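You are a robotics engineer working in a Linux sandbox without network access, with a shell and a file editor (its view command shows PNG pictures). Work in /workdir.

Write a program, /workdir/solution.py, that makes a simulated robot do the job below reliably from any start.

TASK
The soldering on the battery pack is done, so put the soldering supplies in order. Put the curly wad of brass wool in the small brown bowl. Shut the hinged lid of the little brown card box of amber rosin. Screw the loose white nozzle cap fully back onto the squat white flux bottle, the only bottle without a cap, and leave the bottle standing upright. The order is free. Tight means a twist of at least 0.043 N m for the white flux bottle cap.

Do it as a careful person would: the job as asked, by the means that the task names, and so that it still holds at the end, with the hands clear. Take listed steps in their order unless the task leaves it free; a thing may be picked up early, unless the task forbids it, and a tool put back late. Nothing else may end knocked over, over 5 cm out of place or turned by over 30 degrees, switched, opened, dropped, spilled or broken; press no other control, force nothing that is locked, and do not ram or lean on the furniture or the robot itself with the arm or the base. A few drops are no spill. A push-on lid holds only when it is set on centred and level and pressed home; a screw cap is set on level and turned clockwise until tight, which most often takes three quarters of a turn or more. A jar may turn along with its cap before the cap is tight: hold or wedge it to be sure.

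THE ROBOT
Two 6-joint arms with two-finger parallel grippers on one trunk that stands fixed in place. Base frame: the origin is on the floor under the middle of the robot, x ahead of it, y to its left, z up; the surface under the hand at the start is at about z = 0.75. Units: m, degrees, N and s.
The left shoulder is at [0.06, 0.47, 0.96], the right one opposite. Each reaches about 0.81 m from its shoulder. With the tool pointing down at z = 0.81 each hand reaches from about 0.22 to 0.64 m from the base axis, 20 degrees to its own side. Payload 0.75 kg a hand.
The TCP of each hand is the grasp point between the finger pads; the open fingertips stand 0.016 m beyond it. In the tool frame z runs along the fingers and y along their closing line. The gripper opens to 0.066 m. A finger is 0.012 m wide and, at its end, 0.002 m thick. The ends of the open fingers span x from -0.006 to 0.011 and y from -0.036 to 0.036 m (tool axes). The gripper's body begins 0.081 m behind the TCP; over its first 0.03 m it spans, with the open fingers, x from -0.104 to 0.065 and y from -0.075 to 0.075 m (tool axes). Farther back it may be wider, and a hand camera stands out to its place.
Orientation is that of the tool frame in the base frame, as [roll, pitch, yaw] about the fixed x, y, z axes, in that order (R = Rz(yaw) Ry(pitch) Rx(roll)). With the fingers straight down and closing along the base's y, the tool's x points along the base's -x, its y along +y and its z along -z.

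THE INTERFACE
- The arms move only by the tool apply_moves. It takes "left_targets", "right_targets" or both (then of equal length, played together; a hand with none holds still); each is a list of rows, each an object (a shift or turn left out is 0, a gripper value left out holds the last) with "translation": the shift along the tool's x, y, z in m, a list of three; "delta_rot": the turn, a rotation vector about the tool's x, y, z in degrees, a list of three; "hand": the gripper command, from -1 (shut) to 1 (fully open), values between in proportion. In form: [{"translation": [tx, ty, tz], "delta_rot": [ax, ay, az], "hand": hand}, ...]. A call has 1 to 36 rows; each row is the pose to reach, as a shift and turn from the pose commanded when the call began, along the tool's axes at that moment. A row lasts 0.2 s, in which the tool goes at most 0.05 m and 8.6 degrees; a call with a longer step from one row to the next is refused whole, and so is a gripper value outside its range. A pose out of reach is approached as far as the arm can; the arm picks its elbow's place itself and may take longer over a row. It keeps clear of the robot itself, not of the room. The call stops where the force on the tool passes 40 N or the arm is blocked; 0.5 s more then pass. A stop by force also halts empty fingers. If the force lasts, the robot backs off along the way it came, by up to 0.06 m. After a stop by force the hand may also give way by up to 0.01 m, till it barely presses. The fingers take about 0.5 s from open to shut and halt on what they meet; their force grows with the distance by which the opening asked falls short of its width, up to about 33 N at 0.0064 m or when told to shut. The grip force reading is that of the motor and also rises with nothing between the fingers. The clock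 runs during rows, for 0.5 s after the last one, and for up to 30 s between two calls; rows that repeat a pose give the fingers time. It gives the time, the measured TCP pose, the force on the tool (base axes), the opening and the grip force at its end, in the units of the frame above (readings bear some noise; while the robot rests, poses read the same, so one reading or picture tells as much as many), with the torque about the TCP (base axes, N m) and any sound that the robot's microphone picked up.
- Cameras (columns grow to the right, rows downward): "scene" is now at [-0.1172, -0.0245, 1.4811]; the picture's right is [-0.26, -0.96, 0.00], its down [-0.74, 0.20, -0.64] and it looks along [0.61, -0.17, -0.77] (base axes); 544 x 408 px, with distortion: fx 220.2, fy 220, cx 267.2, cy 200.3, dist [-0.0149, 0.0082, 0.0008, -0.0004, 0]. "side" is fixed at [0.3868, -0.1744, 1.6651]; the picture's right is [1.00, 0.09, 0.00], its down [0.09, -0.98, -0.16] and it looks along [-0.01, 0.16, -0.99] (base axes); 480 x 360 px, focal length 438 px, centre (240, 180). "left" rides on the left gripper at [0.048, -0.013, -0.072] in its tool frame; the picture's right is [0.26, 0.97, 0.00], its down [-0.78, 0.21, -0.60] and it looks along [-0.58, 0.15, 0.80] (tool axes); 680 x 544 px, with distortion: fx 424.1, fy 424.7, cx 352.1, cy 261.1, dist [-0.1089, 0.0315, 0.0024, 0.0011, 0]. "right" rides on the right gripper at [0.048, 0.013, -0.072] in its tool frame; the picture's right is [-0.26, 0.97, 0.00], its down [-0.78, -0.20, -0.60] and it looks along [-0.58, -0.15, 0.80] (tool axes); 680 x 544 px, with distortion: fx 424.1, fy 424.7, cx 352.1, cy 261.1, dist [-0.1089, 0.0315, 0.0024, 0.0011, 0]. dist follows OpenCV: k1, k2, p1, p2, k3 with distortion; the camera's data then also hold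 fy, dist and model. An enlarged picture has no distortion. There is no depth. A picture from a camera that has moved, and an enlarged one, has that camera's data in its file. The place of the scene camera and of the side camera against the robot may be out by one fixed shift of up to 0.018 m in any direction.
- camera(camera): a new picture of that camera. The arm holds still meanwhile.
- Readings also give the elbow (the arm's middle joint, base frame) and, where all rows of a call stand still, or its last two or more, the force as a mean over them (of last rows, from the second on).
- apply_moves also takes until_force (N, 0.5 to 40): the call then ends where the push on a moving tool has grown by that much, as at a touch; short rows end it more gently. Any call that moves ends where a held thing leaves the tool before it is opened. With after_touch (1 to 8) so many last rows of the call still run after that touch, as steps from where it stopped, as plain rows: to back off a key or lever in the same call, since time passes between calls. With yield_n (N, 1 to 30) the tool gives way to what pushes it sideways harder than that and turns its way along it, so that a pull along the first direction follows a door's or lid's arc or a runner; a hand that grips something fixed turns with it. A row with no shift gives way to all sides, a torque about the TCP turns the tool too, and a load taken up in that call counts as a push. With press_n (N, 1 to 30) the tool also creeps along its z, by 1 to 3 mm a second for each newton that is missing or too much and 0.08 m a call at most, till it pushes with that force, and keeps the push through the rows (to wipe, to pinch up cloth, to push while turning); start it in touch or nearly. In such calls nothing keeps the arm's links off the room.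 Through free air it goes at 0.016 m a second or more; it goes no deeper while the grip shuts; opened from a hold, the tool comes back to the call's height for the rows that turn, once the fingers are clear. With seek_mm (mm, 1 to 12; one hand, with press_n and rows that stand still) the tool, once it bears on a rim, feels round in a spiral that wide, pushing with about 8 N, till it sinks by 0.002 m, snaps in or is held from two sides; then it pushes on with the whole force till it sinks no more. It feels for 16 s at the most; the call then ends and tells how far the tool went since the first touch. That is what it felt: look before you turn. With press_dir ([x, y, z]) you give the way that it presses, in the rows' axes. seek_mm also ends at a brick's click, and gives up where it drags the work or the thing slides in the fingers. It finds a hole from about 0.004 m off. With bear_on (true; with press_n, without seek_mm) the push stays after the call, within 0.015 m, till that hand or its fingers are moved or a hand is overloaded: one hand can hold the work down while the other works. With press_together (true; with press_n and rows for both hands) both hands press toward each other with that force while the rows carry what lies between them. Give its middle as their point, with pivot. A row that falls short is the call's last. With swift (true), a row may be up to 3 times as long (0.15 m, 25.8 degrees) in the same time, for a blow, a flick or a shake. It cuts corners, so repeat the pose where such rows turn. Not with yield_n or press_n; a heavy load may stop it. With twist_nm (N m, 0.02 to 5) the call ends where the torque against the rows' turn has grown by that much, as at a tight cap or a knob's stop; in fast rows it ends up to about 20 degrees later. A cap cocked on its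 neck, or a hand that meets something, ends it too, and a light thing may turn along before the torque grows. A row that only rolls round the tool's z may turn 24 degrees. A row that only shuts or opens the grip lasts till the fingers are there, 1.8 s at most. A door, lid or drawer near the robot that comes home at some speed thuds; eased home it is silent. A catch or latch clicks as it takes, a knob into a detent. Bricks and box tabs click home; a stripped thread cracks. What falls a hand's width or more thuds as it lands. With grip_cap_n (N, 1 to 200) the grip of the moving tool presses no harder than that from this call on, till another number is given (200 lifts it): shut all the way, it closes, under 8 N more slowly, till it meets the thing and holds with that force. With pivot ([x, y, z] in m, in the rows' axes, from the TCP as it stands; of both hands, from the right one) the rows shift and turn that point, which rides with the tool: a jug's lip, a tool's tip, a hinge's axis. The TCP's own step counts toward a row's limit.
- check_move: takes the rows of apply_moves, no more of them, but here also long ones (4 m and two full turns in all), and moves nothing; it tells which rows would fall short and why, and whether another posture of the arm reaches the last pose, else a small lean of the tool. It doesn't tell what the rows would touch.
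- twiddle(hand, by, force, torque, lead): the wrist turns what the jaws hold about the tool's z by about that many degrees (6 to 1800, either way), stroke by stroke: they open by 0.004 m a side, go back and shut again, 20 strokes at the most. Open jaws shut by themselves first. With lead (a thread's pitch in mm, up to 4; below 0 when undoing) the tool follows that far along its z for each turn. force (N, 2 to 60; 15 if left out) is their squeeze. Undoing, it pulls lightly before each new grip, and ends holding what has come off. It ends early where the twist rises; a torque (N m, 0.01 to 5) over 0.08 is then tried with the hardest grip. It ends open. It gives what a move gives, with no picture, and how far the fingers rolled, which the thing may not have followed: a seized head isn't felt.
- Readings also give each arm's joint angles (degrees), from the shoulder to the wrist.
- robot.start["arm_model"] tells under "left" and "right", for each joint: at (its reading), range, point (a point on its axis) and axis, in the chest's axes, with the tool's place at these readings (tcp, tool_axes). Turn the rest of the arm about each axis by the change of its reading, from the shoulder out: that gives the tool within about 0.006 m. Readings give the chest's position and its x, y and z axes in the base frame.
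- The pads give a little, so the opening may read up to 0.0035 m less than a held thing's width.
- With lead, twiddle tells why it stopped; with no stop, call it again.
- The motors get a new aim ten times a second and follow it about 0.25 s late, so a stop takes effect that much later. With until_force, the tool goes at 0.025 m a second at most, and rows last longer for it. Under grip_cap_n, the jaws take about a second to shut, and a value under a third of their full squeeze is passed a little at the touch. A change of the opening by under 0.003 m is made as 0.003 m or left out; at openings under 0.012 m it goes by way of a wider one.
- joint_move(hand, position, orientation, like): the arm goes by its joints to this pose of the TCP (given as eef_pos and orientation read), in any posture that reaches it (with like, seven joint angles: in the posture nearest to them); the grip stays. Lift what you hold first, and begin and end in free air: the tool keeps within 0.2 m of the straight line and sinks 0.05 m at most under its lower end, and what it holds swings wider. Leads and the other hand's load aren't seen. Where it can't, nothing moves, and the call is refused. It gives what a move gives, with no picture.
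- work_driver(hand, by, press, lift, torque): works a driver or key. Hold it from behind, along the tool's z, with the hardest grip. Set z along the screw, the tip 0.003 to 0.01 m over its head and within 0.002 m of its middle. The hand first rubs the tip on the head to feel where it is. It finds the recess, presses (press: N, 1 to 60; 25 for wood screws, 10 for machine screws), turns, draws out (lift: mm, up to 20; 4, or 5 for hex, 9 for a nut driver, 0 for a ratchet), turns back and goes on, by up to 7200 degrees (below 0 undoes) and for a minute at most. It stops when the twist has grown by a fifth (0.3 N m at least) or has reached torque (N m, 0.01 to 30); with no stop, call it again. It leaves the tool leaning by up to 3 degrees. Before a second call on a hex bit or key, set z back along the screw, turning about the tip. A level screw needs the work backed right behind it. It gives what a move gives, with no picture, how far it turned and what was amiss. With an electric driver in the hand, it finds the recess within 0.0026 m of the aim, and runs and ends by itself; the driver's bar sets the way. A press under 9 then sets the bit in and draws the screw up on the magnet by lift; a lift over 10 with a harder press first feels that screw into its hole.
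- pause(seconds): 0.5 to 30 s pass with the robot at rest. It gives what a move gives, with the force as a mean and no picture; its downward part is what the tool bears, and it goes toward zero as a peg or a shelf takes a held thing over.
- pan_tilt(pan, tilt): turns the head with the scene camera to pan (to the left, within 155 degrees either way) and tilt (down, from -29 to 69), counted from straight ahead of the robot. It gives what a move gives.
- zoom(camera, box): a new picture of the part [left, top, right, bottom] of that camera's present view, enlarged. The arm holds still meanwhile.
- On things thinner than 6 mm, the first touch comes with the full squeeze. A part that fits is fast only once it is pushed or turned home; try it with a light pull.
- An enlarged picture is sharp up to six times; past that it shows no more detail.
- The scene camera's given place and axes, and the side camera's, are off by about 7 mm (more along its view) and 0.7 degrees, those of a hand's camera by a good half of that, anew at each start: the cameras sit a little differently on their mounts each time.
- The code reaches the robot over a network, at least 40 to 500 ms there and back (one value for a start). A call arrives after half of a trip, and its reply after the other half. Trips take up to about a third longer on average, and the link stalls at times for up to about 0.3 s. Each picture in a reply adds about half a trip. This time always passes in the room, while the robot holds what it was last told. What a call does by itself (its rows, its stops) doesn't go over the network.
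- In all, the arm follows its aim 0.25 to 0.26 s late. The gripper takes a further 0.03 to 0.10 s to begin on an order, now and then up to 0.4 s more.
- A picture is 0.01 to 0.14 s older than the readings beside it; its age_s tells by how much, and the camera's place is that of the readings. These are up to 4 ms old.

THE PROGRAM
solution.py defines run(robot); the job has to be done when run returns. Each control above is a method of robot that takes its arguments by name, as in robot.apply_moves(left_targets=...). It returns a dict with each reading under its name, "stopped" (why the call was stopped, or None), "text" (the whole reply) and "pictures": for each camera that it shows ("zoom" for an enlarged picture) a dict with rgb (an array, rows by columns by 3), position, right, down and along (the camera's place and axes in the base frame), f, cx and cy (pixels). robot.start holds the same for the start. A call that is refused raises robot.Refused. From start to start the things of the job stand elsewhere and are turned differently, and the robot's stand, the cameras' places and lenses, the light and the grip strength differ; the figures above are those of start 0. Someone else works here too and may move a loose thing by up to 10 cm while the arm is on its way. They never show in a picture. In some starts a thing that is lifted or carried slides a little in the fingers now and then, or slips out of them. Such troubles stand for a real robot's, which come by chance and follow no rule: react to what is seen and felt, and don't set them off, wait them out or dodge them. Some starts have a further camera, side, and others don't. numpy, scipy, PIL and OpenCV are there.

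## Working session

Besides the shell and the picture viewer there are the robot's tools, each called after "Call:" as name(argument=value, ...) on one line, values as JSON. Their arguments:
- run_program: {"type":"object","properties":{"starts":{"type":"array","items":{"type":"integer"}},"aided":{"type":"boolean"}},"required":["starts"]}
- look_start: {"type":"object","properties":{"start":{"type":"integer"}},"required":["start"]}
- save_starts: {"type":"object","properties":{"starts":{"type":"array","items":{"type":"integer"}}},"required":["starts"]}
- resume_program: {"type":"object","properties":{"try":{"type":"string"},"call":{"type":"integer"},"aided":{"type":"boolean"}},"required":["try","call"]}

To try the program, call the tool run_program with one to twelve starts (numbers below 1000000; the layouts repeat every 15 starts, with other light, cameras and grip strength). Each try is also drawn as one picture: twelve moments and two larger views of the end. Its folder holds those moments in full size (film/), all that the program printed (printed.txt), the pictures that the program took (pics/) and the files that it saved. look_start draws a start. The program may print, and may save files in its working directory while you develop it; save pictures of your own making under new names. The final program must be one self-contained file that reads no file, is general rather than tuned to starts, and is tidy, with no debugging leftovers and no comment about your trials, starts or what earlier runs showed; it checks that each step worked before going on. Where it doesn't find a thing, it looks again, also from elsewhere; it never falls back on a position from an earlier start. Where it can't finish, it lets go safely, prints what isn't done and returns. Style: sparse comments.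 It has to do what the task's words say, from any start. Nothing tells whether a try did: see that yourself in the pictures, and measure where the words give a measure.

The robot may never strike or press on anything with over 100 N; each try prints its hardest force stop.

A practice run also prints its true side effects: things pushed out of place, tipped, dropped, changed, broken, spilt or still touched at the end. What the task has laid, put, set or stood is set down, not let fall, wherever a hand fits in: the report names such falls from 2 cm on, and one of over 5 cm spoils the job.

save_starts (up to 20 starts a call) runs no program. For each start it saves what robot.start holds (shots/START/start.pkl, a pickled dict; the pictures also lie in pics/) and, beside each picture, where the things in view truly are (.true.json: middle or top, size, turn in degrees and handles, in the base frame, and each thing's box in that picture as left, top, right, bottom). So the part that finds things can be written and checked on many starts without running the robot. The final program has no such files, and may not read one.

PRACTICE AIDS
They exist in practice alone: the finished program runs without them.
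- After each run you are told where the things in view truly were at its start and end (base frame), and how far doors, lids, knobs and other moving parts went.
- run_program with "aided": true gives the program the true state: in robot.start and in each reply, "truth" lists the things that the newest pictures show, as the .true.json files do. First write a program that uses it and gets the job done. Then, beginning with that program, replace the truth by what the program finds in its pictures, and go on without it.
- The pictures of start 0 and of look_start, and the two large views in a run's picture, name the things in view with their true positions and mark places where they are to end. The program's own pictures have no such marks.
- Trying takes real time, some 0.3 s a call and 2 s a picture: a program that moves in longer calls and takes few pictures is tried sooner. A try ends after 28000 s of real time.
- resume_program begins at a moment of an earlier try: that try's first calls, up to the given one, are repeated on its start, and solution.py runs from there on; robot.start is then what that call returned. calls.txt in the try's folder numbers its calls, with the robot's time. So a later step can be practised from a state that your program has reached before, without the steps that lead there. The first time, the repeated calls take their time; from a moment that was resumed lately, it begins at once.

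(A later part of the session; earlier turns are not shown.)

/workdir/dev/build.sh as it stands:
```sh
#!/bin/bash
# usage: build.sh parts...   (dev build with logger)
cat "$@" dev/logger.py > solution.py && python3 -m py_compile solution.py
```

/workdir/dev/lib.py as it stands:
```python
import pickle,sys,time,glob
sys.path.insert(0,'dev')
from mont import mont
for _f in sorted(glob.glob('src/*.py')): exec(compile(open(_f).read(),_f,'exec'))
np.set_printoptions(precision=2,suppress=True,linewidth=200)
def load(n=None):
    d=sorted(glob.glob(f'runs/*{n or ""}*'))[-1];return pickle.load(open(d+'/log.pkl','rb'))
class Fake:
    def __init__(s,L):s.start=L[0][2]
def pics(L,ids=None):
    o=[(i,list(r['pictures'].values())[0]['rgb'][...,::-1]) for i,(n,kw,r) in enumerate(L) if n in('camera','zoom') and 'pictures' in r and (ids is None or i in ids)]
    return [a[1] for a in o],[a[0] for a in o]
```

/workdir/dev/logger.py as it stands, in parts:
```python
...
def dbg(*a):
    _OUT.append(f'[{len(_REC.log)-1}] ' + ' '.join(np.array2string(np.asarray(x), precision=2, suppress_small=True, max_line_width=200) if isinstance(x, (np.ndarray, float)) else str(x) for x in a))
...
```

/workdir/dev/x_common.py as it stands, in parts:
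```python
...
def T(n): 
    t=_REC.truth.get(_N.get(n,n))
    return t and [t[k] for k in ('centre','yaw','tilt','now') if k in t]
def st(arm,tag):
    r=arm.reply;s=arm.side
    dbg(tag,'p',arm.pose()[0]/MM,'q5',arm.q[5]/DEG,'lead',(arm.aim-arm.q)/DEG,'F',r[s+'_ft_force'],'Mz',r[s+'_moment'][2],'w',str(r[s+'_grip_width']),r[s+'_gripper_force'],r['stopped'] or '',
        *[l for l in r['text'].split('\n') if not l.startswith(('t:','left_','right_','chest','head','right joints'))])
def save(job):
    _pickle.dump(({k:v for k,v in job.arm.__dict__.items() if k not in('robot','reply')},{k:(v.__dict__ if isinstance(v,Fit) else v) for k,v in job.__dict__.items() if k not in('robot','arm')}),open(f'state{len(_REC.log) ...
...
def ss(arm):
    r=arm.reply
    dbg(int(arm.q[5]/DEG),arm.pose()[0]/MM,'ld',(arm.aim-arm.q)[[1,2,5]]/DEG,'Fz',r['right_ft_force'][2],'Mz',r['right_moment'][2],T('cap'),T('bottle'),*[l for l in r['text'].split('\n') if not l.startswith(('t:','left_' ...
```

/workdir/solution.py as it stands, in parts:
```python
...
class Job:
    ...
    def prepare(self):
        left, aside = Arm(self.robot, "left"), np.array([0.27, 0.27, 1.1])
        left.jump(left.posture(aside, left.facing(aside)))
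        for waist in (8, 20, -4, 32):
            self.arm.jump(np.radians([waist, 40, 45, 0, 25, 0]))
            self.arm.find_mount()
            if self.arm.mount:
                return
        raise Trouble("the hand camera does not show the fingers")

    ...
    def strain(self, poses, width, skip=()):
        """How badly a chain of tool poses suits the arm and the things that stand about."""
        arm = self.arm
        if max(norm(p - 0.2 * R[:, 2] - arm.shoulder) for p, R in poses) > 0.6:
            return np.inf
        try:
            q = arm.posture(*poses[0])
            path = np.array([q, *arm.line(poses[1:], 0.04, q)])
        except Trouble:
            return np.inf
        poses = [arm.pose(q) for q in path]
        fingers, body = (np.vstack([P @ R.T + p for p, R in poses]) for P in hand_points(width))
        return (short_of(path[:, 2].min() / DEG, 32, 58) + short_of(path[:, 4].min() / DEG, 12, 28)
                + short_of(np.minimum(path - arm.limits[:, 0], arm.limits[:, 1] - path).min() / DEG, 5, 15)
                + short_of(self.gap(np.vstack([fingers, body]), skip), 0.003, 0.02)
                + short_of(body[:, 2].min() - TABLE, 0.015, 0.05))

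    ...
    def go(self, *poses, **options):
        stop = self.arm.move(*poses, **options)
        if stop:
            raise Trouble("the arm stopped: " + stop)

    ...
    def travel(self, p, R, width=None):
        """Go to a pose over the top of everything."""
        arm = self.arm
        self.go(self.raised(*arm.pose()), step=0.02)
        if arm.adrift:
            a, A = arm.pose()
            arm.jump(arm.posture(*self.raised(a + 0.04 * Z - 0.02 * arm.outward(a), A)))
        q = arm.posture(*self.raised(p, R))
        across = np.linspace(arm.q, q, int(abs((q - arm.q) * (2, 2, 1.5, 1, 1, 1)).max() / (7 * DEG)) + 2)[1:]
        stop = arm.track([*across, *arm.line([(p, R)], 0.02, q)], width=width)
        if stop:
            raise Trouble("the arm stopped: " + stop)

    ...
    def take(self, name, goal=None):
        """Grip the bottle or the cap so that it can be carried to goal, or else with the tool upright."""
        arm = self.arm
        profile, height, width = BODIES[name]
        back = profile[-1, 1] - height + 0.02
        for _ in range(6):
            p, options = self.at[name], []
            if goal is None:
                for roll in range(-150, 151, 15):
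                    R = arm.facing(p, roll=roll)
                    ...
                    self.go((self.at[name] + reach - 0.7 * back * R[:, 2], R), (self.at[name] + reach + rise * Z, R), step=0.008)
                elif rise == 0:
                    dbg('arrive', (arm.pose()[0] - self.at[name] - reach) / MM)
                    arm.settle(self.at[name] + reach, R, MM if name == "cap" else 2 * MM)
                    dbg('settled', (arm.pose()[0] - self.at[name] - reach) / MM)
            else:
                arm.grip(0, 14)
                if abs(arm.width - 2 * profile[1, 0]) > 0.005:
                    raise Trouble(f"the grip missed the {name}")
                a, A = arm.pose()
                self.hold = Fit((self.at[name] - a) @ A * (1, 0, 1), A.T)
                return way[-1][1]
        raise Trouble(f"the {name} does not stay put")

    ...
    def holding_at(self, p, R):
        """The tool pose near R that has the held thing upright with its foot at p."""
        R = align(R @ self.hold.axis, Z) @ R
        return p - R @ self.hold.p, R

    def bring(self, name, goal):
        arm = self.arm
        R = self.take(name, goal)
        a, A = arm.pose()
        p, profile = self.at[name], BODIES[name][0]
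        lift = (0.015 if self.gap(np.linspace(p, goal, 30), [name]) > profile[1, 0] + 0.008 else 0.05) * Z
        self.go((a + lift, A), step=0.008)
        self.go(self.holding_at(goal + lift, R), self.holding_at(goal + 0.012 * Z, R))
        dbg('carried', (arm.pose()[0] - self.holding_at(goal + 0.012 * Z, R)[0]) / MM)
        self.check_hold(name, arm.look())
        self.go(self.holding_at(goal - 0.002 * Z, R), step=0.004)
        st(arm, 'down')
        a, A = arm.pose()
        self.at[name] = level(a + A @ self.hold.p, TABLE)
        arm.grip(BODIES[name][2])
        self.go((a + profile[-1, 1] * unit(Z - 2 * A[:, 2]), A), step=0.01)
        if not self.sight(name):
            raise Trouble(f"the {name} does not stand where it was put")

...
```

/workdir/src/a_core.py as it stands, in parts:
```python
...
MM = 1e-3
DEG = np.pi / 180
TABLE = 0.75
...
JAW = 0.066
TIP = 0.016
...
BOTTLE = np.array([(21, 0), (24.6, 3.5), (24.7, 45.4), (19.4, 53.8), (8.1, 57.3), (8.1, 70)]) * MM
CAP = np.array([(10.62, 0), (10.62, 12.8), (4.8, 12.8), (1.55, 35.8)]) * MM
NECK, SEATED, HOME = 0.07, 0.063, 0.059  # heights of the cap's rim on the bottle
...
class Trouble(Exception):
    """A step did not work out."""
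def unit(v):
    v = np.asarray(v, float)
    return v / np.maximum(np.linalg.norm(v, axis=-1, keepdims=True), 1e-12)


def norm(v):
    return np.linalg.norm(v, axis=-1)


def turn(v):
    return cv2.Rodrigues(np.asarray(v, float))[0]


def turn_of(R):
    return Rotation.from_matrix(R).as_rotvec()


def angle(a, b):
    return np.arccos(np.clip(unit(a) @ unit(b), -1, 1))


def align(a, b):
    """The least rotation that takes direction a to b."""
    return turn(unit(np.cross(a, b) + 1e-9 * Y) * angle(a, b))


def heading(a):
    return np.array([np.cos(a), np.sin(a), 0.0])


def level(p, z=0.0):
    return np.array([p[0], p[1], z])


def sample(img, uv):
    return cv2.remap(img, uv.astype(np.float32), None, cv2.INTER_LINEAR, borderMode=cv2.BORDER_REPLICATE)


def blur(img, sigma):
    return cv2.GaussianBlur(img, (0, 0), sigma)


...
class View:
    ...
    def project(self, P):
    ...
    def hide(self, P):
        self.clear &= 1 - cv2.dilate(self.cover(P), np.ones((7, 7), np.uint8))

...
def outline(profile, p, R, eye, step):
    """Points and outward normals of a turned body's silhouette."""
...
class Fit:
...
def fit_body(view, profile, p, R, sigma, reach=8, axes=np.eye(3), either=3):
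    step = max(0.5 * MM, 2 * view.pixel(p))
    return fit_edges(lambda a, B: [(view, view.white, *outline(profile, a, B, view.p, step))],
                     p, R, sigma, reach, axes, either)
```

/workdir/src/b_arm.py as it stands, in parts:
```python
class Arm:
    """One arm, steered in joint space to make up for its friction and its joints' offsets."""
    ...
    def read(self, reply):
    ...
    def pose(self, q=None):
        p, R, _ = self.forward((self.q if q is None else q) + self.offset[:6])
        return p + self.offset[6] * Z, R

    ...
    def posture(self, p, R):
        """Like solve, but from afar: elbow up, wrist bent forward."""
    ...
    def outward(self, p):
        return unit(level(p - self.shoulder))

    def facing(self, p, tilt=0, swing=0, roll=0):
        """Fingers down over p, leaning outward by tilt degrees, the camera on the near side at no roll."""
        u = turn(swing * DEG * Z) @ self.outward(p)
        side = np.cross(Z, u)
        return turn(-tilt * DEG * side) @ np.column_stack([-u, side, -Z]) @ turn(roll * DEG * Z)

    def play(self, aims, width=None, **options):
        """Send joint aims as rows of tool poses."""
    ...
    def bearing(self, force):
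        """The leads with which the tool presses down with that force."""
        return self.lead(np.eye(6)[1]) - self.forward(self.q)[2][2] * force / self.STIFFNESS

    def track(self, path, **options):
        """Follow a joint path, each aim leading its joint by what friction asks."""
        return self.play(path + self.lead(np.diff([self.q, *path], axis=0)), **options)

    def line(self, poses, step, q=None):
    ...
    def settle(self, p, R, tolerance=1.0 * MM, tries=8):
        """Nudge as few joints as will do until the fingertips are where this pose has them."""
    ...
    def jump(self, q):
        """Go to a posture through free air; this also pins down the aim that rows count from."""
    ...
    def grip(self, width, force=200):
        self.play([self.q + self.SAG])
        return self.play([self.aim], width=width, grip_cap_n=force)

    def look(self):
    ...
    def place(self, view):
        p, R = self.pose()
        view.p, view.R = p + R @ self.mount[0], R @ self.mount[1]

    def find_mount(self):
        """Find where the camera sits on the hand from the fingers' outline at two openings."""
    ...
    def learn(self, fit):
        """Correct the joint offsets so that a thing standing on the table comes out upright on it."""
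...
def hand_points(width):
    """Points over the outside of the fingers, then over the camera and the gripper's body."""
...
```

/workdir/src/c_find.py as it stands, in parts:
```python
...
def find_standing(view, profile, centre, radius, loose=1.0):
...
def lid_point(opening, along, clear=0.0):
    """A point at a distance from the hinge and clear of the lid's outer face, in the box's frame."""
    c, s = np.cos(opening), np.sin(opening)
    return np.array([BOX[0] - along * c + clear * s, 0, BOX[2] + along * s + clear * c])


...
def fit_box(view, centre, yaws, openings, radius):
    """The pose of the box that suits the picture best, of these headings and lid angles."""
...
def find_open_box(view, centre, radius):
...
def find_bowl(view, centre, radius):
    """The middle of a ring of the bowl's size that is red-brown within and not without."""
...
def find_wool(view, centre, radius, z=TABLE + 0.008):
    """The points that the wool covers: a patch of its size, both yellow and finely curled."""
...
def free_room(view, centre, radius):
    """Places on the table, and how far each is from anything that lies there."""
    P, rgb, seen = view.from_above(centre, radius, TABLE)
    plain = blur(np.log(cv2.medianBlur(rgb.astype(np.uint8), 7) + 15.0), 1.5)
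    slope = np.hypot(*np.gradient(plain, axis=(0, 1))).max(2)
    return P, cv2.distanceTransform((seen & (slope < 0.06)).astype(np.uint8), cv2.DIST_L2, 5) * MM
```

```bash
cd /workdir; cat dev/logger.py dev/mont.py; ls shots/0 shots/0/pics; cat shots/0/pics/*scene.true.json | head -c 3000; nproc; free -g
```

```text
import pickle as _pickle
class _Rec:
    def __init__(s, robot):
        s._r = robot; s.start = robot.start; s.Refused = robot.Refused; s.log = []; s.truth = {}
        s._note('start', {}, robot.start)
    def _note(s, n, kw, rep):
        for t in rep.get('truth', []): s.truth[t['name']] = t
        s.log.append((n, kw, rep))
    def __getattr__(s, n):
        def f(**kw):
            try: rep = getattr(s._r, n)(**kw)
            except s.Refused as e:
                s.log.append((n, kw, {'refused': str(e)})); raise
            s._note(n, kw, rep); return rep
        return f
_run = run
_OUT = []
def dbg(*a):
    _OUT.append(f'[{len(_REC.log)-1}] ' + ' '.join(np.array2string(np.asarray(x), precision=2, suppress_small=True, max_line_width=200) if isinstance(x, (np.ndarray, float)) else str(x) for x in a))
def run(robot):
    global _REC
    _REC = _Rec(robot)
    try: _run(_REC)
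    except Exception:
        import traceback; print(traceback.format_exc()[-700:])
    finally:
        _pickle.dump(_REC.log, open('log.pkl', 'wb')); open('dbg.txt', 'w').write('\n'.join(_OUT)+'\n')
import sys,cv2,numpy as np
def mont(ims,cols,scale=1.0,labels=None):
    ims=[cv2.resize(i,None,fx=scale,fy=scale,interpolation=cv2.INTER_AREA if scale<1 else cv2.INTER_CUBIC) for i in ims]
    h=max(i.shape[0] for i in ims);w=max(i.shape[1] for i in ims)
    rows=(len(ims)+cols-1)//cols
    out=np.zeros((rows*h,cols*w,3),np.uint8)
    for k,i in enumerate(ims):
        if i.ndim==2:i=cv2.cvtColor(i,cv2.COLOR_GRAY2BGR)
        i=i.copy()
        if labels: cv2.putText(i,str(labels[k]),(3,14),0,0.5,(0,255,255),1)
        out[k//cols*h:k//cols*h+i.shape[0],k%cols*w:k%cols*w+i.shape[1]]=i
    return out
if __name__=='__main__':
    o,cols,sc=sys.argv[1],int(sys.argv[2]),float(sys.argv[3])
    fs=sys.argv[4:]
    cv2.imwrite(o,mont([cv2.imread(f) for f in fs],cols,sc,[f[-28:] for f in fs]))
shots/0:
pics
start.pkl

shots/0/pics:
000_left.json
000_left.png
000_left.true.json
000_right.json
000_right.png
000_right.true.json
000_scene.json
000_scene.png
000_scene.true.json
000_side.json
000_side.png
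000_side.true.json
{"time_s": 0.0, "things": [{"name": "brass wool wad", "centre": [0.479, -0.039, 0.758], "size": [0.056, 0.067, 0.016], "yaw": 97.0, "tilt": 0, "foot_top_z": [0.75, 0.766], "box": [226, 195, 242, 206]}, {"name": "brown scrap bowl", "centre": [0.516, -0.245, 0.764], "size": [0.09, 0.09, 0.027], "yaw": -114.0, "tilt": 0, "foot_top_z": [0.75, 0.777], "box": [268, 174, 289, 190]}, {"name": "rosin box lid", "centre": [0.469, 0.07, 0.779], "handles": [[0.473, 0.07, 0.79]], "moves": "turns", "axis": [0.0, 1.0, 0.0], "pivot": [0.464, 0.07, 0.764], "now": 110.0, "shut_open": [0.0, 140.0], "box": [200, 199, 214, 208]}, {"name": "white flux bottle", "centre": [0.567, -0.031, 0.785], "size": [0.049, 0.048, 0.07], "yaw": 132.0, "tilt": 0, "foot_top_z": [0.75, 0.82], "box": [222, 173, 234, 190]}, {"name": "red balance wire", "centre": [0.281, 0.131, 0.798], "corners": [[0.298, 0.127, 0.795], [0.263, 0.134, 0.801], [0.263, 0.134, 0.801], [0.298, 0.127, 0.795]], "top_z": 0.801}, {"name": "white balance wire", "centre": [0.272, 0.115, 0.797], "corners": [[0.298, 0.123, 0.795], [0.294, 0.124, 0.795], [0.254, 0.094, 0.798], [0.254, 0.094, 0.798]], "top_z": 0.798}, {"name": "yellow balance wire", "centre": [0.278, 0.14, 0.795], "corners": [[0.299, 0.13, 0.795], [0.271, 0.156, 0.797], [0.266, 0.146, 0.795], [0.299, 0.13, 0.795]], "top_z": 0.797}, {"name": "red power lead", "centre": [0.225, 0.112, 0.79], "corners": [[0.249, 0.107, 0.792], [0.194, 0.126, 0.784], [0.194, 0.126, 0.784], [0.245, 0.098, 0.794]], "top_z": 0.794}, {"name": "bare battery pack", "centre": [0.297, 0.124, 0.773], "size": [0.068, 0.096, 0.047], "yaw": -106.0, "tilt": 0, "foot_top_z": [0.75, 0.797], "box": [182, 230, 209, 260]}, {"name": "work lamp head", "centre": [0.512, 0.243, 0.919], "handles": [[0.511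, 0.242, 0.917]], "moves": "turns", "axis": [-0.79, 0.61, 0.0], "pivot": [0.53, 0.266, 0.948], "now": -0.0, "shut_open": [-35.0, 35.0], "box": [149, 174, 158, 184]}, {"name": "grey power lead", "centre": [0.359, 0.191, 0.779], "corners": [[0.413, 0.222, 0.761], [0.413, 0.222, 0.761], [0.328, 0.164, 0.791], [0.34, 0.142, 0.792]], "top_z": 0.793, "box": [169, 225, 190, 237]}, {"name": "iron switch", "centre": [0.304, -0.115, 0.773], "handles": [[0.304, -0.115, 0.776]], "moves": "turns", "axis": [-0.88, 0.47, 0.0], "pivot": [0.304, -0.114, 0.771], "now": -12.0, "shut_open": [-12.0, 12.0]}, {"name": "solder wire", "centre": [0.413, 0.192, 0.78], "corners": [[0.437, 0.221, 0.775], [0.395, 0.204, 0.781], [0.407, 0.143, 0.783], [0.407, 0.143, 0.783]], "top_z": 0.783}, {"name": "combination pliers", "centre": [0.352, -0.251, 0.758], "size": [0.051, 0.17, 0.017], "yaw": -90.0, "tilt": 0, "foot_top_z": [0.75, 0.767], "box": [287, 195, 297, 232]}, {"name": "soldering iron", "centre": [0.328, -0.067, 0.76], "size": [0.198, 0.024, 0.02], "yaw": -118.0, "tilt": 5, "foot_top_z": [0.749, 0.771], "box": [223, 222, 274, 234]}, {"name": "pliers handle", "centre": [0.324, -0.273, 0.758], "handles": [[0.295, -0.278, 2
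               total        used        free      shared  buff/cache   available
Mem:               3           0           3           0           0           3
Swap:              0           0           0
```

View /workdir/start0/pics/000_right.png

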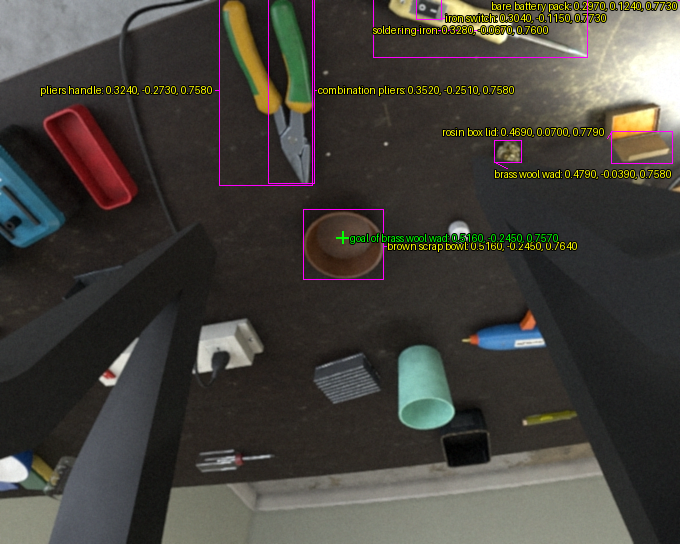

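```bash
cd /workdir; python3 dev/t4.py
```

```text
15_12 | wool 2136 41.0 | bowl [ 519. -242.  750.] | bottle 1.0 754 | cap 1.0 755 | [0.1  0.08 0.04 0.17 0.26 0.33]
15_19 | bowl [ 519. -246.  750.] | [0.08 0.08 0.04 0.17 0.18 0.22]
15_22 | wool 2076 40.0 | bottle 1.0 752 | cap 0.96 752 | [0.09 0.08 0.04 0.22 0.21 0.26]
15_25 | [0.08 0.08 0.19 0.19 0.18 0.2 ]
15_29 | wool 2049 38.0 | box 0.67 0 728 | [0.07 0.08 0.15 0.18 0.16 0.17]
2 | wool 2192 43.0 | bottle 1.0 753 | cap 1.0 754 | [0.08 0.08 0.17 0.17 0.27 0.37]
5 | wool 2256 42.0 | [0.08 0.09 0.04 0.19 0.22 0.3 ]
8 | wool 2425 42.0 | cap 1.0 756 | [0.09 0.08 0.04 0.18 0.26 0.37]
9 | bowl [ 612. -207.  750.] | cap 1.0 746 | [0.12 0.13 0.22 0.25 0.38 0.5 ]
003_start1 | wool 2274 41.0 | box 0.61 1 1205 | bowl [ 558. -301.  750.] | bottle 1.0 756 | cap 1.0 755 | [0.11 0.11 0.32 0.27 0.49 0.39]
003_start7 | wool 2230 44.0 | box 0.63 1 1194 | bowl [ 504. -306.  750.] | bottle 1.0 757 | cap 1.0 753 | [0.08 0.08 0.27 0.18 0.26 0.38]
003_start3 | wool 2333 44.0 | bowl [ 581. -267.  750.] | bottle 1.0 768 | cap 1.0 760 | [0.08 0.08 0.18 0.16 0.26 0.39]
```

View /workdir/view/a.png

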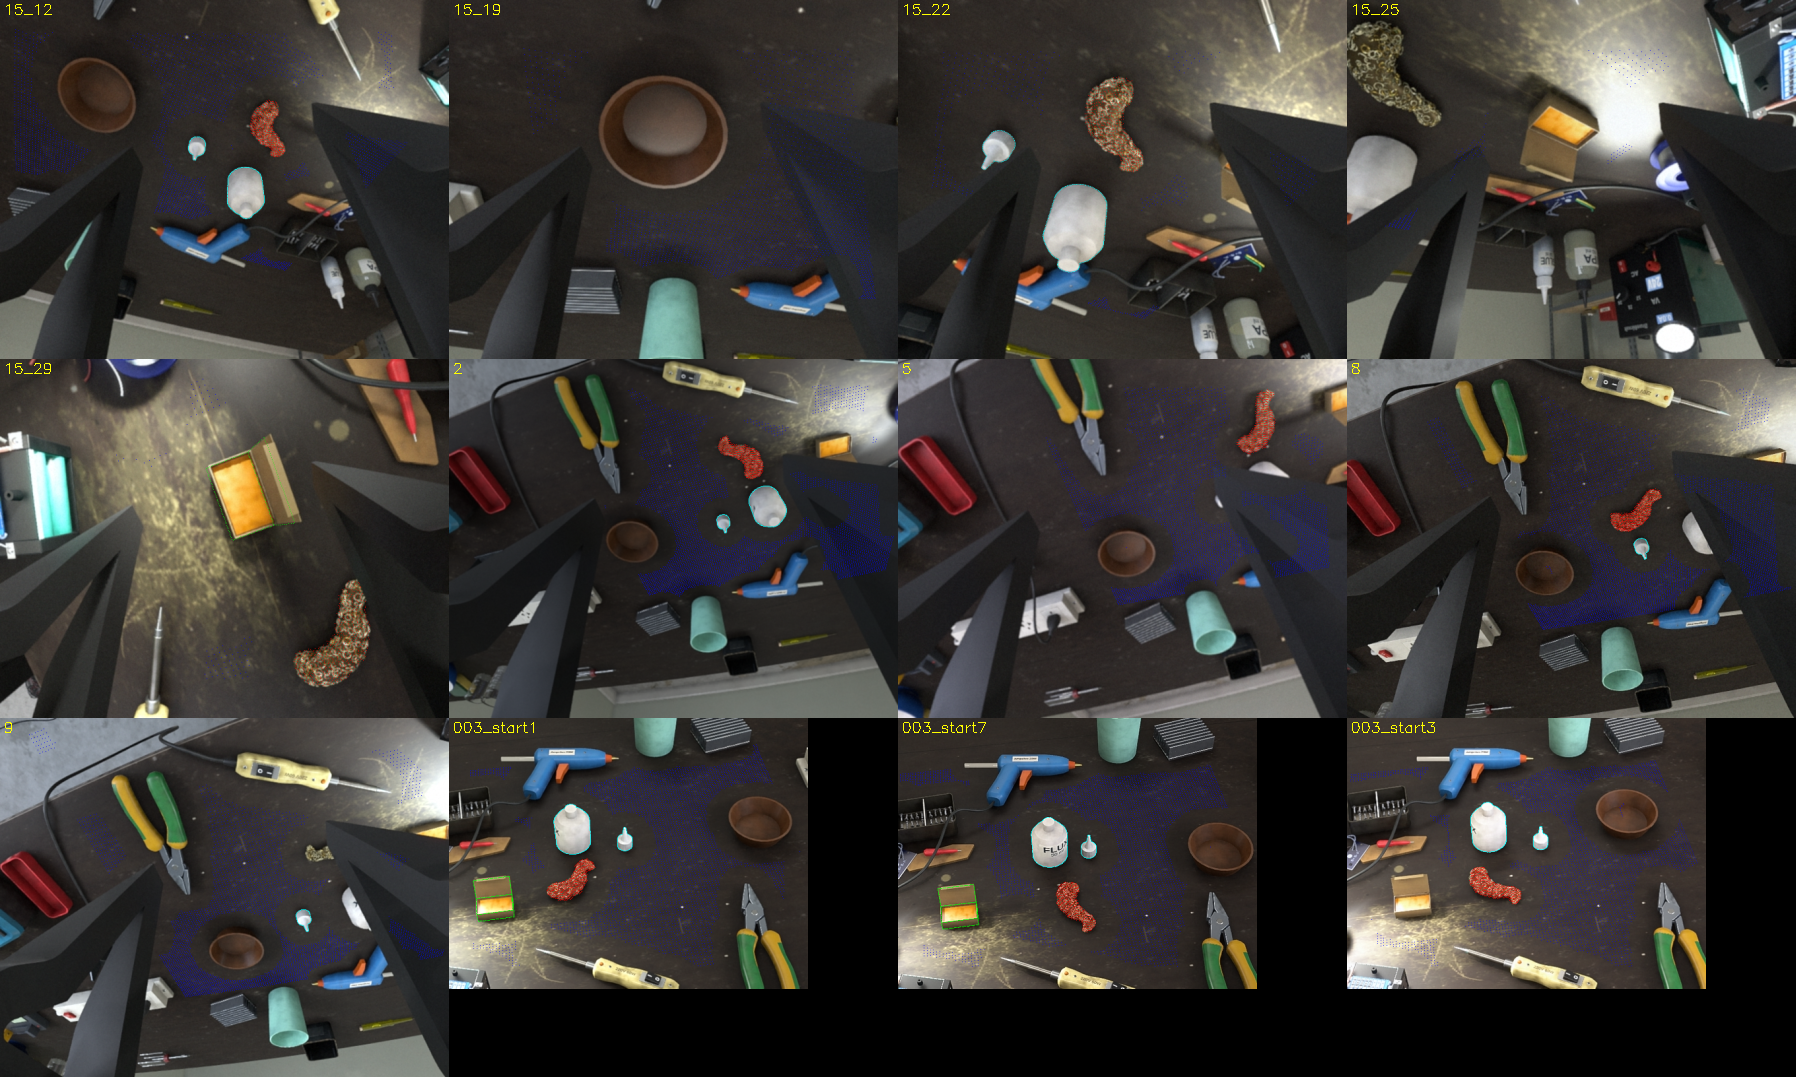

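```bash
cd /workdir; cp src/d_job.py dev/d_job_old.py; cat > src/d_job.py <<'EOF'


PAD = np.array([1.0, 0, 12.5]) * MM  # where a thing is gripped, in the tool frame
NEAR = 0.555  # how far from the shoulder the tool can point straight down
STROKE = 160  # degrees of wrist roll to either side
# What the hand keeps off, as upright cylinders (radius, height).
BULK = {"bottle": [(0.025, 0.055), (0.009, 0.07)], "cap": [(0.011, 0.014), (0.004, 0.036)],
        "bowl": [(0.046, 0.027)], "wool": [(0.035, 0.017)], "box": [(0.033, 0.042)]}
# The height of the grip and the opening before it.
GRIP = {"bottle": (0.034, JAW), "cap": (0.007, 0.04), "wool": (0.007, 0.042)}
BENCH = [np.array([x, y, TABLE]) for x in (0.5, 0.65, 0.35) for y in (-0.1, 0.05, -0.25)]


def short_of(value, bad, good):
    return max(0.0, (good - value) / (good - bad)) ** 2 + 20 * (value < bad)


def capped(rim):
    return np.vstack([BOTTLE[:-1], (BOTTLE[-1, 0], rim), CAP + (0, rim)])


class Job:
    def __init__(self, robot):
        self.robot = robot
        self.arm = Arm(robot, "right")
        self.at = {}
        self.profile = {"bottle": BOTTLE, "cap": CAP}
        self.curls = self.box = None
        self.held = self.hold = None

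    def prepare(self):
        left, aside = Arm(self.robot, "left"), np.array([0.27, 0.27, 1.1])
        left.jump(left.posture(aside, left.facing(aside)))
        for waist in (8, 20, -4, 32):
            self.arm.jump(np.radians([waist, 40, 45, 0, 25, 0]))
            self.arm.find_mount()
            if self.arm.mount:
                return
        raise Trouble("the hand camera does not show the fingers")

    # Moving

    def gap(self, P, skip=()):
        gaps = [np.hypot(np.maximum(norm((P - p)[..., :2]) - r, 0), np.maximum(P[..., 2] - p[2] - h, 0)).min()
                for name, p in self.at.items() if name not in (self.held, *skip) for r, h in BULK[name]]
        return min(gaps, default=1.0)

    def load(self):
        """Points around the held thing, in the tool frame."""
        if not self.held:
            return np.zeros((0, 3))
        ring = np.array([heading(a) for a in np.arange(24) * np.pi / 12]) * BULK[self.held][0][0]
        return self.hold.p + np.vstack([ring, ring / 2]) @ self.hold.R.T

    def strain(self, poses, width, skip=()):
        """How badly a chain of tool poses suits the arm and the things that stand about."""
        arm = self.arm
        if max(norm(p - 0.2 * R[:, 2] - arm.shoulder) for p, R in poses) > 0.6:
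            return np.inf
        try:
            q = arm.posture(*poses[0])
            path = np.array([q, *arm.line(poses[1:], 0.02, q)])
        except Trouble:
            return np.inf
        poses = [arm.pose(q) for q in path]
        fingers, body, load = (np.vstack([P @ R.T + p for p, R in poses]) for P in (*hand_points(width), self.load()))
        return (short_of(path[:, 2].min() / DEG, 32, 58) + short_of(path[:, 4].min() / DEG, 12, 28)
                + short_of(np.minimum(path - arm.limits[:, 0], arm.limits[:, 1] - path).min() / DEG, 5, 15)
                + short_of(self.gap(np.vstack([fingers, body, load]), skip), 0.003, 0.02)
                + short_of(body[:, 2].min() - TABLE, 0.015, 0.05))

    def best(self, options, width, skip=()):
        """The poses of the easiest of some (cost, poses) options."""
        least, choice = 20.0, None
        for cost, poses in sorted(options, key=lambda o: o[0]):
            if cost < least:
                cost += self.strain(poses, width, skip)
                if cost < least:
                    least, choice = cost, poses
        if choice is None:
            raise Trouble("there is no free way")
        dbg('best', least, self.arm.posture(*choice[0]) / DEG)
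        return choice

    def follow(self, path, **options):
        stop = self.arm.track(path, **options)
        if stop:
            raise Trouble("the arm stopped: " + stop)

    def go(self, *poses, step=0.015, **options):
        self.follow(self.arm.line(poses, step), **options)

    def raised(self, p, R):
        rise = max(0.0, TABLE + 0.12 - (np.vstack(hand_points(JAW)) @ R.T + p)[:, 2].min())
        return p + rise * (Z - 0.2 * self.arm.outward(p)), R

    def travel(self, p, R, width=None):
        """Go to a pose over the top of everything."""
        arm = self.arm
        self.go(self.raised(*arm.pose()), step=0.02)
        if arm.adrift:
            a, A = arm.pose()
            arm.jump(arm.posture(*self.raised(a + 0.04 * Z - 0.02 * arm.outward(a), A)))
        q = arm.posture(*self.raised(p, R))
        across = np.linspace(arm.q, q, int(abs((q - arm.q) * (2, 2, 1.5, 1, 1, 1)).max() / (7 * DEG)) + 2)[1:]
        self.follow([*across, *arm.line([(p, R)], 0.02, q)], width=width)

    def withdraw(self, distance):
        a, A = self.arm.pose()
        self.go((a + distance * unit(Z - 2 * A[:, 2]), A), step=0.01)

    # Looking

    def watch(self, c, distance, slant=25):
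        """Take a picture of c, from about slant degrees off the vertical."""
        eye, options = self.arm.mount[0], []
        ray = unit(np.array([0.008, 0, TIP]) - eye)
        for tilt, roll, back in product(range(0, 60, 10), (0, 150, -150), (0, 0.05, 0.1)):
            R = self.arm.facing(c, tilt, roll=roll)
            cost = abs(angle(R @ ray, -Z) / DEG - slant) / 40 + back * 5 + abs(roll) / 400
            options.append((cost, [(c - R @ (eye + ray * (distance + back)), R)]))
        self.travel(*self.best(options, JAW)[0], width=None if self.held else JAW)
        return self.arm.look()

    def sight_body(self, name, view, centre, radius):
        arm, profile = self.arm, self.profile[name]
        fit = find_standing(view, profile, centre, radius, 2 if arm.taught else 6)
        if not fit:
            return None
        arm.learn(fit_body(view, profile, fit.p, fit.R, [0.03] * 3 + [0.2, 0.2, 0.01], 5))
        seen = (fit.p - view.p) @ view.R
        arm.place(view)
        dbg('body', fit.score, fit.shown, fit.p[2] / MM)
        return fit_body(view, profile, level(view.p + view.R @ seen, TABLE), np.eye(3),
                        [0.02, 0.02, MM, 0.01, 0.01, 0.01], 8).p

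    def sight(self, name, view, radius=0.03, centre=None):
        """Note where the picture shows a thing, if it does."""
        centre, p = self.at[name] if centre is None else centre, None
        if name == "bowl":
            p = find_bowl(view, centre, radius)
        elif name == "wool":
            curls = find_wool(view, centre, radius)
            if curls is not None:
                p = level(cv2.minEnclosingCircle(curls[:, :2].astype(np.float32))[0], curls[0, 2])
                self.curls = curls - p
        elif name == "box":
            box = find_open_box(view, centre, radius)
            if box:
                p, self.box = box.p, box
        else:
            p = self.sight_body(name, view, centre, radius)
        dbg('sight', name, radius, p is not None and p / MM, p is not None and (p - centre)[:2] / MM, T(name))
        if p is not None:
            self.at[name] = level(p, TABLE)
        return p is not None

    def search(self, *names):
        """Look for things where they were last seen, then all over the bench; give those not found."""
        last = [self.at[name] for name in names if name in self.at]
        missing = list(names)
        for slant, c in [*product((25, 0), last), *product((25, 0), BENCH)]:
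            view = self.watch(c, 0.33, slant)
            missing = [name for name in missing if not self.sight(name, view, 0.22, c)]
            if not missing:
                break
        return missing

    def find(self, name):
        if self.search(name):
            raise Trouble(f"the {name} is nowhere to be seen")

    def shifted(self, name, view):
        """How far a thing is from where it was; without bound if the arm had to go and look for it."""
        was = self.at[name]
        if self.sight(name, view) or self.sight(name, view, 0.13):
            return norm(self.at[name] - was)
        self.find(name)
        return np.inf

    # Picking and placing

    def clasp(self, name, force, least, most):
        arm = self.arm
        arm.grip(0, force)
        st(arm, 'clasp')
        if not least < arm.width < most:
            raise Trouble(f"the grip missed the {name}")
        a, A = arm.pose()
        self.held, self.hold = name, Fit((self.at[name] - a) @ A, A.T)

    def take(self, name, goal=None):
        """Grip the bottle or the cap so that it can be carried to goal, or else with the tool upright."""
        arm, profile = self.arm, self.profile[name]
        height, width = GRIP[name]
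        back = profile[-1, 1] - height + 0.02
        for _ in range(6):
            p, options = self.at[name], []
            if goal is None:
                for roll in range(-150, 151, 15):
                    R = arm.facing(p, roll=roll)
                    g = p + height * Z - R @ PAD
                    options.append((abs(abs(roll) - 90) / 300, [(g - back * R[:, 2], R), (g, R)]))
            else:
                for tilt, swing, roll in product(range(0, 61, 6), range(-60, 61, 15), (0, 180)):
                    R, B = arm.facing(p, tilt, swing, roll), arm.facing(goal, tilt, 1.3 * swing, roll)
                    g, h = p + height * Z - R @ PAD, goal + height * Z - B @ PAD
                    cost = tilt / 80 + abs(swing) / 300 + roll / 600
                    options.append((cost, [(g - back * R[:, 2], R), (g, R), (g + 0.03 * Z, R)]))
            way = self.best(options, width, [name])
            R = way[0][1]
            reach = height * Z - R @ PAD
            self.travel(*way[0], width=width)
            if self.shifted(name, arm.look()) > 0.015:
                continue
            g = self.at[name] + reach
            self.go((g - 0.7 * back * R[:, 2], R), (g + 0.004 * Z, R), step=0.008)
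            if self.shifted(name, arm.look()) > 0.005:
                continue
            arm.settle(self.at[name] + reach, R, MM if name == "cap" else 2 * MM)
            dbg('settled', (arm.pose()[0] - self.at[name] - reach) / MM)
            if self.shifted(name, arm.look()) > 0.003:
                continue
            self.clasp(name, 14, 2 * profile[1, 0] - 0.005, 2 * profile[1, 0] + 0.005)
            self.hold.p[1] = 0
            return
        raise Trouble(f"the {name} does not stay put")

    def check_hold(self, view):
        """See how the bottle or the cap sits in the fingers now."""
        a, A = self.arm.pose()
        for reach in (4, 12, 30):
            fit = fit_body(view, self.profile[self.held], a + A @ self.hold.p, A @ self.hold.R,
                           np.r_[0.2 * MM, 0.05 * MM, 0.2 * MM, 0.003, 0.008, 0.001] * reach, reach, A, reach)
            if fit.score > 0.65:
                break
        dbg('hold', (fit.p - a) @ A / MM, fit.axis @ A / DEG, fit.score, T(self.held))
        if fit.score < 0.5:
            raise Trouble(f"the {self.held} has slipped")
        self.hold = Fit((fit.p - a) @ A, A.T @ fit.R)

    def holding_at(self, p, R):
        """The tool pose near R that has the held thing upright with its foot at p."""
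        R = align(R @ self.hold.axis, Z) @ R
        return p - R @ self.hold.p, R

    def carry(self, goal):
        """Take the held thing over goal, no higher than what stands in the way asks for."""
        arm = self.arm
        a, A = arm.pose()
        p = a + A @ self.hold.p
        swing = turn_of(align(arm.outward(p), arm.outward(goal)))
        aside = unit(np.cross(Z, goal - p))
        options = []
        for lift, detour, spin in product((0.015, 0.05, 0.085), (0, -0.04, 0.04, -0.08, 0.08), range(-90, 91, 15)):
            start, end = (level(c, max(goal[2], TABLE + lift)) for c in (p, goal))
            way = start, (start + end) / 2 + detour * aside, end
            poses = [self.holding_at(c, turn(k / 2 * (swing + spin * DEG * Z)) @ A) for k, c in enumerate(way)]
            options.append((20 * lift + 4 * abs(detour) + abs(spin) / 200, poses))
        poses = self.best(options, arm.width)
        self.go(poses[0], step=0.008)
        self.go(*poses[1:], self.holding_at(goal, poses[-1][1]))

    def release(self, width):
        a, A = self.arm.pose()
        self.at[self.held] = level(a + A @ self.hold.p, TABLE)
        self.held = None
        self.arm.grip(width)

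    def put(self, goal):
        arm, name = self.arm, self.held
        self.carry(goal + 0.012 * Z)
        if name in self.profile:
            self.check_hold(arm.look())
        R = arm.pose()[1]
        self.go(self.holding_at(goal + 0.008 * Z, R), self.holding_at(goal - 0.002 * Z, R), step=0.004)
        st(arm, 'down')
        self.release(GRIP[name][1])
        self.withdraw(BULK[name][-1][1])

    def spot_for(self, name):
        """A clear, dark place on the bench over which the tool can point straight down."""
        arm = self.arm
        c = level(arm.shoulder, TABLE) + (NEAR - 0.04) * arm.outward(self.at[name])
        view = self.watch(c, 0.33)
        P, room = free_room(view, c, 0.16)
        cost = (norm(P - self.at[name]) + 3 * abs(norm((P - arm.shoulder)[..., :2]) - NEAR + 0.04)
                + 20 * np.maximum(BULK[name][0][0] + 0.02 - room, 0)
                + sample(blur(view.white, 20), view.project(P)) / 600)
        for other, p in self.at.items():
            if other != name:
                cost += 5 * np.maximum(0.095 - norm(P - p), 0)
        best = np.unravel_index(cost.argmin(), cost.shape)
        dbg('spot', P[best] / MM, room[best] / MM)
        if room[best] < BULK[name][0][0]:
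            raise Trouble(f"there is no room for the {name}")
        return P[best]

    def bring_near(self, name):
        if norm(level(self.at[name] - self.arm.shoulder)) > NEAR:
            goal = self.spot_for(name)
            self.take(name, goal)
            self.put(goal)
            if self.shifted(name, self.arm.look()) > 0.02:
                raise Trouble(f"the {name} does not stand where it was put")

    # The wool

    def pinch_of(self, R):
        """Where across the wool jaws of this heading close best, and how badly."""
        across = unit(level(R[:, 1]))
        along = np.cross(Z, across)
        s, t = self.curls @ along, self.curls @ across
        options = []
        for off in np.arange(-12, 13, 3) * MM:
            strip = t[abs(s - s.mean() - off) < 0.006]
            if len(strip) and s.min() + 0.012 < s.mean() + off < s.max() - 0.012:
                middle = (s.mean() + off) * along + (strip.min() + strip.max()) / 2 * across
                options.append((100 * np.ptp(strip) + 30 * abs(off), middle))
        return min(options, key=lambda o: o[0], default=(np.inf, np.zeros(3)))

    def take_wool(self):
        arm, width = self.arm, GRIP["wool"][1]
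        tips = np.array([(x, y, TIP) for x in (-0.002, 0.008) for y in (-width / 2, width / 2)])

        def grasp(R):
            cost, middle = self.pinch_of(R)
            g = level(self.at["wool"] + middle - R @ (0.003, 0, 0.012), TABLE + 0.002 - (tips @ R[2]).min())
            return cost + 5 * abs(R[2, 1]), g

        for _ in range(6):
            options = []
            for tilt, swing, roll in product(range(0, 50, 6), range(-75, 76, 15), (0, 25, -25, 50, -50, 155, -155, 180)):
                R = arm.facing(self.at["wool"], tilt, swing, roll)
                cost, g = grasp(R)
                options.append((cost + tilt / 60, [(g - 0.07 * R[:, 2], R), (g, R)]))
            above, R = self.best(options, width, ["wool", "bowl"])[0]
            self.travel(above, R, JAW)
            if self.shifted("wool", arm.look()) > 0.015 or self.shifted("wool", arm.look()) > 0.004:
                continue
            g = grasp(R)[1]
            self.go((g - 0.04 * R[:, 2], R), (g + 0.003 * Z, R), step=0.008, width=width)
            arm.settle(g, R, 1.5 * MM, 3)
            dbg('settled', (arm.pose()[0] - g) / MM, arm.look() and T('wool'))
            self.clasp("wool", 10, 0.004, 0.036)
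            return
        raise Trouble("the wool does not stay put")

    def wool_in_bowl(self):
        for slant in (0, 25):
            view = self.watch(self.at["bowl"], 0.24, slant)
            if self.sight("bowl", view, 0.12):
                curls = find_wool(view, self.at["bowl"], 0.04, TABLE + 0.018)
                if curls is not None:
                    dbg('in bowl', (curls.mean(0) - self.at["bowl"]) / MM, norm((curls - self.at["bowl"])[:, :2]).max() / MM, T('wool'))
                    return (norm((curls - self.at["bowl"])[:, :2]) < 0.046).mean() > 0.95
        return False

    def stow_wool(self):
        arm = self.arm
        self.take_wool()
        for _ in range(6):
            self.carry(self.at["bowl"] + 0.045 * Z)
            if self.shifted("bowl", arm.look()) < 0.004:
                break
        else:
            raise Trouble("the bowl does not stay put")
        R = arm.pose()[1]
        self.go(self.holding_at(self.at["bowl"] + 0.032 * Z, R), step=0.006)
        arm.settle(*self.holding_at(self.at["bowl"] + 0.03 * Z, R), 2 * MM, 3)
        self.go(self.holding_at(self.at["bowl"] + 0.01 * Z, R), step=0.004)
        st(arm, 'wool down'); dbg(arm.look() and T('wool'), T('bowl'))
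        self.release(arm.width + 0.016)
        self.withdraw(0.05)
        if not self.wool_in_bowl():
            raise Trouble("it does not lie in the bowl")

    # The rosin box

    def shut_box(self):
        arm, width = self.arm, 0.022
        arc = [(0.033, 0, 0.06), (0.033, 0, 0.033), lid_point(90 * DEG, 0.02)]
        arc += [lid_point(a * DEG, 0.02, 0.002) for a in (70, 50, 30, 15, 0)]

        def sweep(R):
            tip = R @ (0.003, np.sign(R[:, 1] @ self.box.R[:, 0]) * width / 2, TIP)
            return [(self.at["box"] + self.box.R @ a - tip, R) for a in arc]

        for _ in range(6):
            options = []
            for tilt, swing, roll in product(range(5, 56, 5), range(-60, 61, 15), range(-170, 181, 10)):
                R = arm.facing(self.at["box"], tilt, swing, roll)
                askew = np.arccos(min(1, abs(R[:, 1] @ self.box.R[:, 0]))) / DEG
                if askew < 40:
                    options.append((tilt / 80 + (askew / 20) ** 2 + 0.3 * (R[2, 0] < 0), sweep(R)))
            above, R = self.best(options, width, ["box"])[0]
            self.travel(above + self.box.R @ (-0.025, 0, 0.025), R, JAW)
            if self.shifted("box", arm.look()) < 0.02 and self.shifted("box", arm.look()) < 0.003:
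                break
        else:
            raise Trouble("the box does not stay put")
        poses = sweep(R)
        self.go(poses[0], step=0.008, width=width)
        self.go(*poses[1:], step=0.004)
        arm.play([arm.q + arm.bearing(3)] * 3)
        st(arm, 'lid'); dbg((arm.pose()[0] - poses[-1][0]) / MM)
        self.go((arm.pose()[0] + 0.03 * Z, R), step=0.008)
        self.go((poses[0][0] + self.box.R @ (-0.025, 0, 0.025), R), step=0.01, width=JAW)
        view = arm.look()
        yaw = np.arctan2(self.box.R[1, 0], self.box.R[0, 0])
        fit = fit_box(view, self.at["box"], yaw + np.radians([-8, 0, 8]), [0], 0.012)
        dbg('shut', fit.p / MM, fit.score, T('lid'), T('box'))
        if find_open_box(view, self.at["box"], 0.12):
            raise Trouble("the lid is still open")

    # The cap

    def look_past_cap(self):
        view = self.arm.look()
        a, A = self.arm.pose()
        view.hide(outline(CAP + (MM, 0), a + A @ self.hold.p, A @ self.hold.R, view.p, MM)[0])
        return view

    def seat_cap(self):
        """Set the cap on the neck, so that it sinks down to the thread."""
        arm = self.arm
        self.take("cap")
        arm.grip(0)
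        self.withdraw(0.015)
        self.check_hold(arm.look())
        R = arm.facing(self.at["bottle"], roll=-STROKE)
        self.travel(*self.holding_at(self.at["bottle"] + (NECK + 0.015) * Z, R))
        if self.shifted("bottle", self.look_past_cap()) > 0.02:
            raise Trouble("the bottle has moved")
        for k in range(8):
            over = (NECK + 0.003) * Z + (k > 1) * 1.5 * MM * heading(k * np.pi / 3)
            self.go(self.holding_at(self.at["bottle"] + over + 0.002 * Z, R), step=0.003)
            if self.shifted("bottle", self.look_past_cap()) > 0.005:
                raise Trouble("the bottle has moved")
            p, B = self.holding_at(self.at["bottle"] + over, R)
            arm.settle(p, B, 0.6 * MM)
            dbg('hover', (arm.pose()[0] - p) / MM, arm.look() and T('cap'), T('bottle')); save(self)
            self.go((p - 0.011 * Z, B), step=0.002)
            a, A = arm.pose()
            dbg('seat', (a + A @ self.hold.p - self.at['bottle']) / MM, arm.look() and T('cap'), T('bottle')); st(arm, 'seat')
            if (a + A @ self.hold.p)[2] < TABLE + (NECK + SEATED) / 2:
                self.held, self.profile["bottle"] = None, capped(SEATED)
                del self.at["cap"]
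                return
            self.go((p + 0.004 * Z, B), step=0.003)
        raise Trouble("the cap does not go onto the neck")

    def twist(self, force):
        """Turn the cap clockwise for one stroke, pressing the bottle to the bench; tell if it is tight."""
        arm = self.arm
        aim = arm.q + arm.bearing(force)
        arm.play(np.linspace(arm.aim, aim, 4)[1:])
        while aim[5] < (STROKE - 10) * DEG:
            aim[5] = min(aim[5] + 40 * DEG, STROKE * DEG)
            stop = arm.play([aim], twist_nm=0.06)
            ss(arm)
            if stop:
                return True
        return False

    def regrip(self):
        arm = self.arm
        arm.grip(0.036)
        self.follow([np.r_[arm.q[:5], -STROKE * DEG]])
        self.profile["bottle"] = capped(HOME)
        if self.shifted("bottle", arm.look()) > 0.02:
            raise Trouble("the bottle has moved")
        R = arm.pose()[1]
        R = align(R[:, 2], -Z) @ R
        p = self.at["bottle"] + (HOME + GRIP["cap"][0]) * Z - R @ PAD
        dbg('regrip', (arm.pose()[0] - p) / MM, T('cap'))
        arm.settle(p, R)
        arm.grip(0, 14)
        st(arm, 'regrip')
        arm.grip(0)

    def cap_bottle(self):
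        self.bring_near("bottle")
        self.bring_near("cap")
        self.seat_cap()
        save(self)
        self.twist(8)
        self.regrip()
        save(self)
        self.twist(14)
        self.arm.grip(0.04)
        self.withdraw(0.05)
        view = self.watch(self.at["bottle"] + 0.04 * Z, 0.2, 50)
        self.sight("bottle", view)
        dbg(T('cap'))
EOF
cat > dev/e9.py <<'EOF'
def run(robot):
    job=Job(robot);job.prepare()
    dbg('missing',job.search('bottle','cap','wool','bowl','box'))
    for step in(job.stow_wool,job.shut_box,job.cap_bottle):
        dbg('STEP',step.__name__)
        try: step()
        except Trouble as e:
            dbg('TROUBLE',e);print(step.__name__,e);job.held=None;job.arm.grip(JAW)
EOF
python3 - <<'EOF'
s=open('dev/logger.py').read()
s=s.replace("def run(robot):\n    global _REC","""_VIEWS = {}
_look = Arm.look
def _look2(self):
    v = _look(self); _VIEWS[len(_REC.log)-1] = (v.p.copy(), v.R.copy(), self.width, self.pose(), self.mount); return v
Arm.look = _look2
_place = Arm.place
def _place2(self, v):
    _place(self, v); _VIEWS[len(_REC.log)-1] = (v.p.copy(), v.R.copy(), self.width, self.pose(), self.mount)
Arm.place = _place2
def run(robot):
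    global _REC""")
s=s.replace("_pickle.dump(_REC.log, open('log.pkl', 'wb'));","_pickle.dump(_VIEWS, open('views.pkl', 'wb')); _pickle.dump(_REC.log, open('log.pkl', 'wb'));")
open('dev/logger.py','w').write(s)
EOF
dev/build.sh src/*.py dev/x_common.py dev/e9.py; df -h /workdir | tail -1; du -sh runs; ls runs/015_start0 runs/015_start0/pics | head -30
```

```text
/dev/vda        252G  2.1G   80G   3% /
644M	runs
runs/015_start0:
calls.txt
dbg.txt
film
film.png
log.pkl
pics
printed.txt
solution.py
state31.pkl
state59.pkl

runs/015_start0/pics:
000_left.json
000_left.png
000_right.json
000_right.png
000_scene.json
000_scene.png
000_side.json
000_side.png
006_right.json
006_right.png
009_right.json
009_right.png
014_right.json
014_right.png
017_right.json
017_right.png
018_right.json
```

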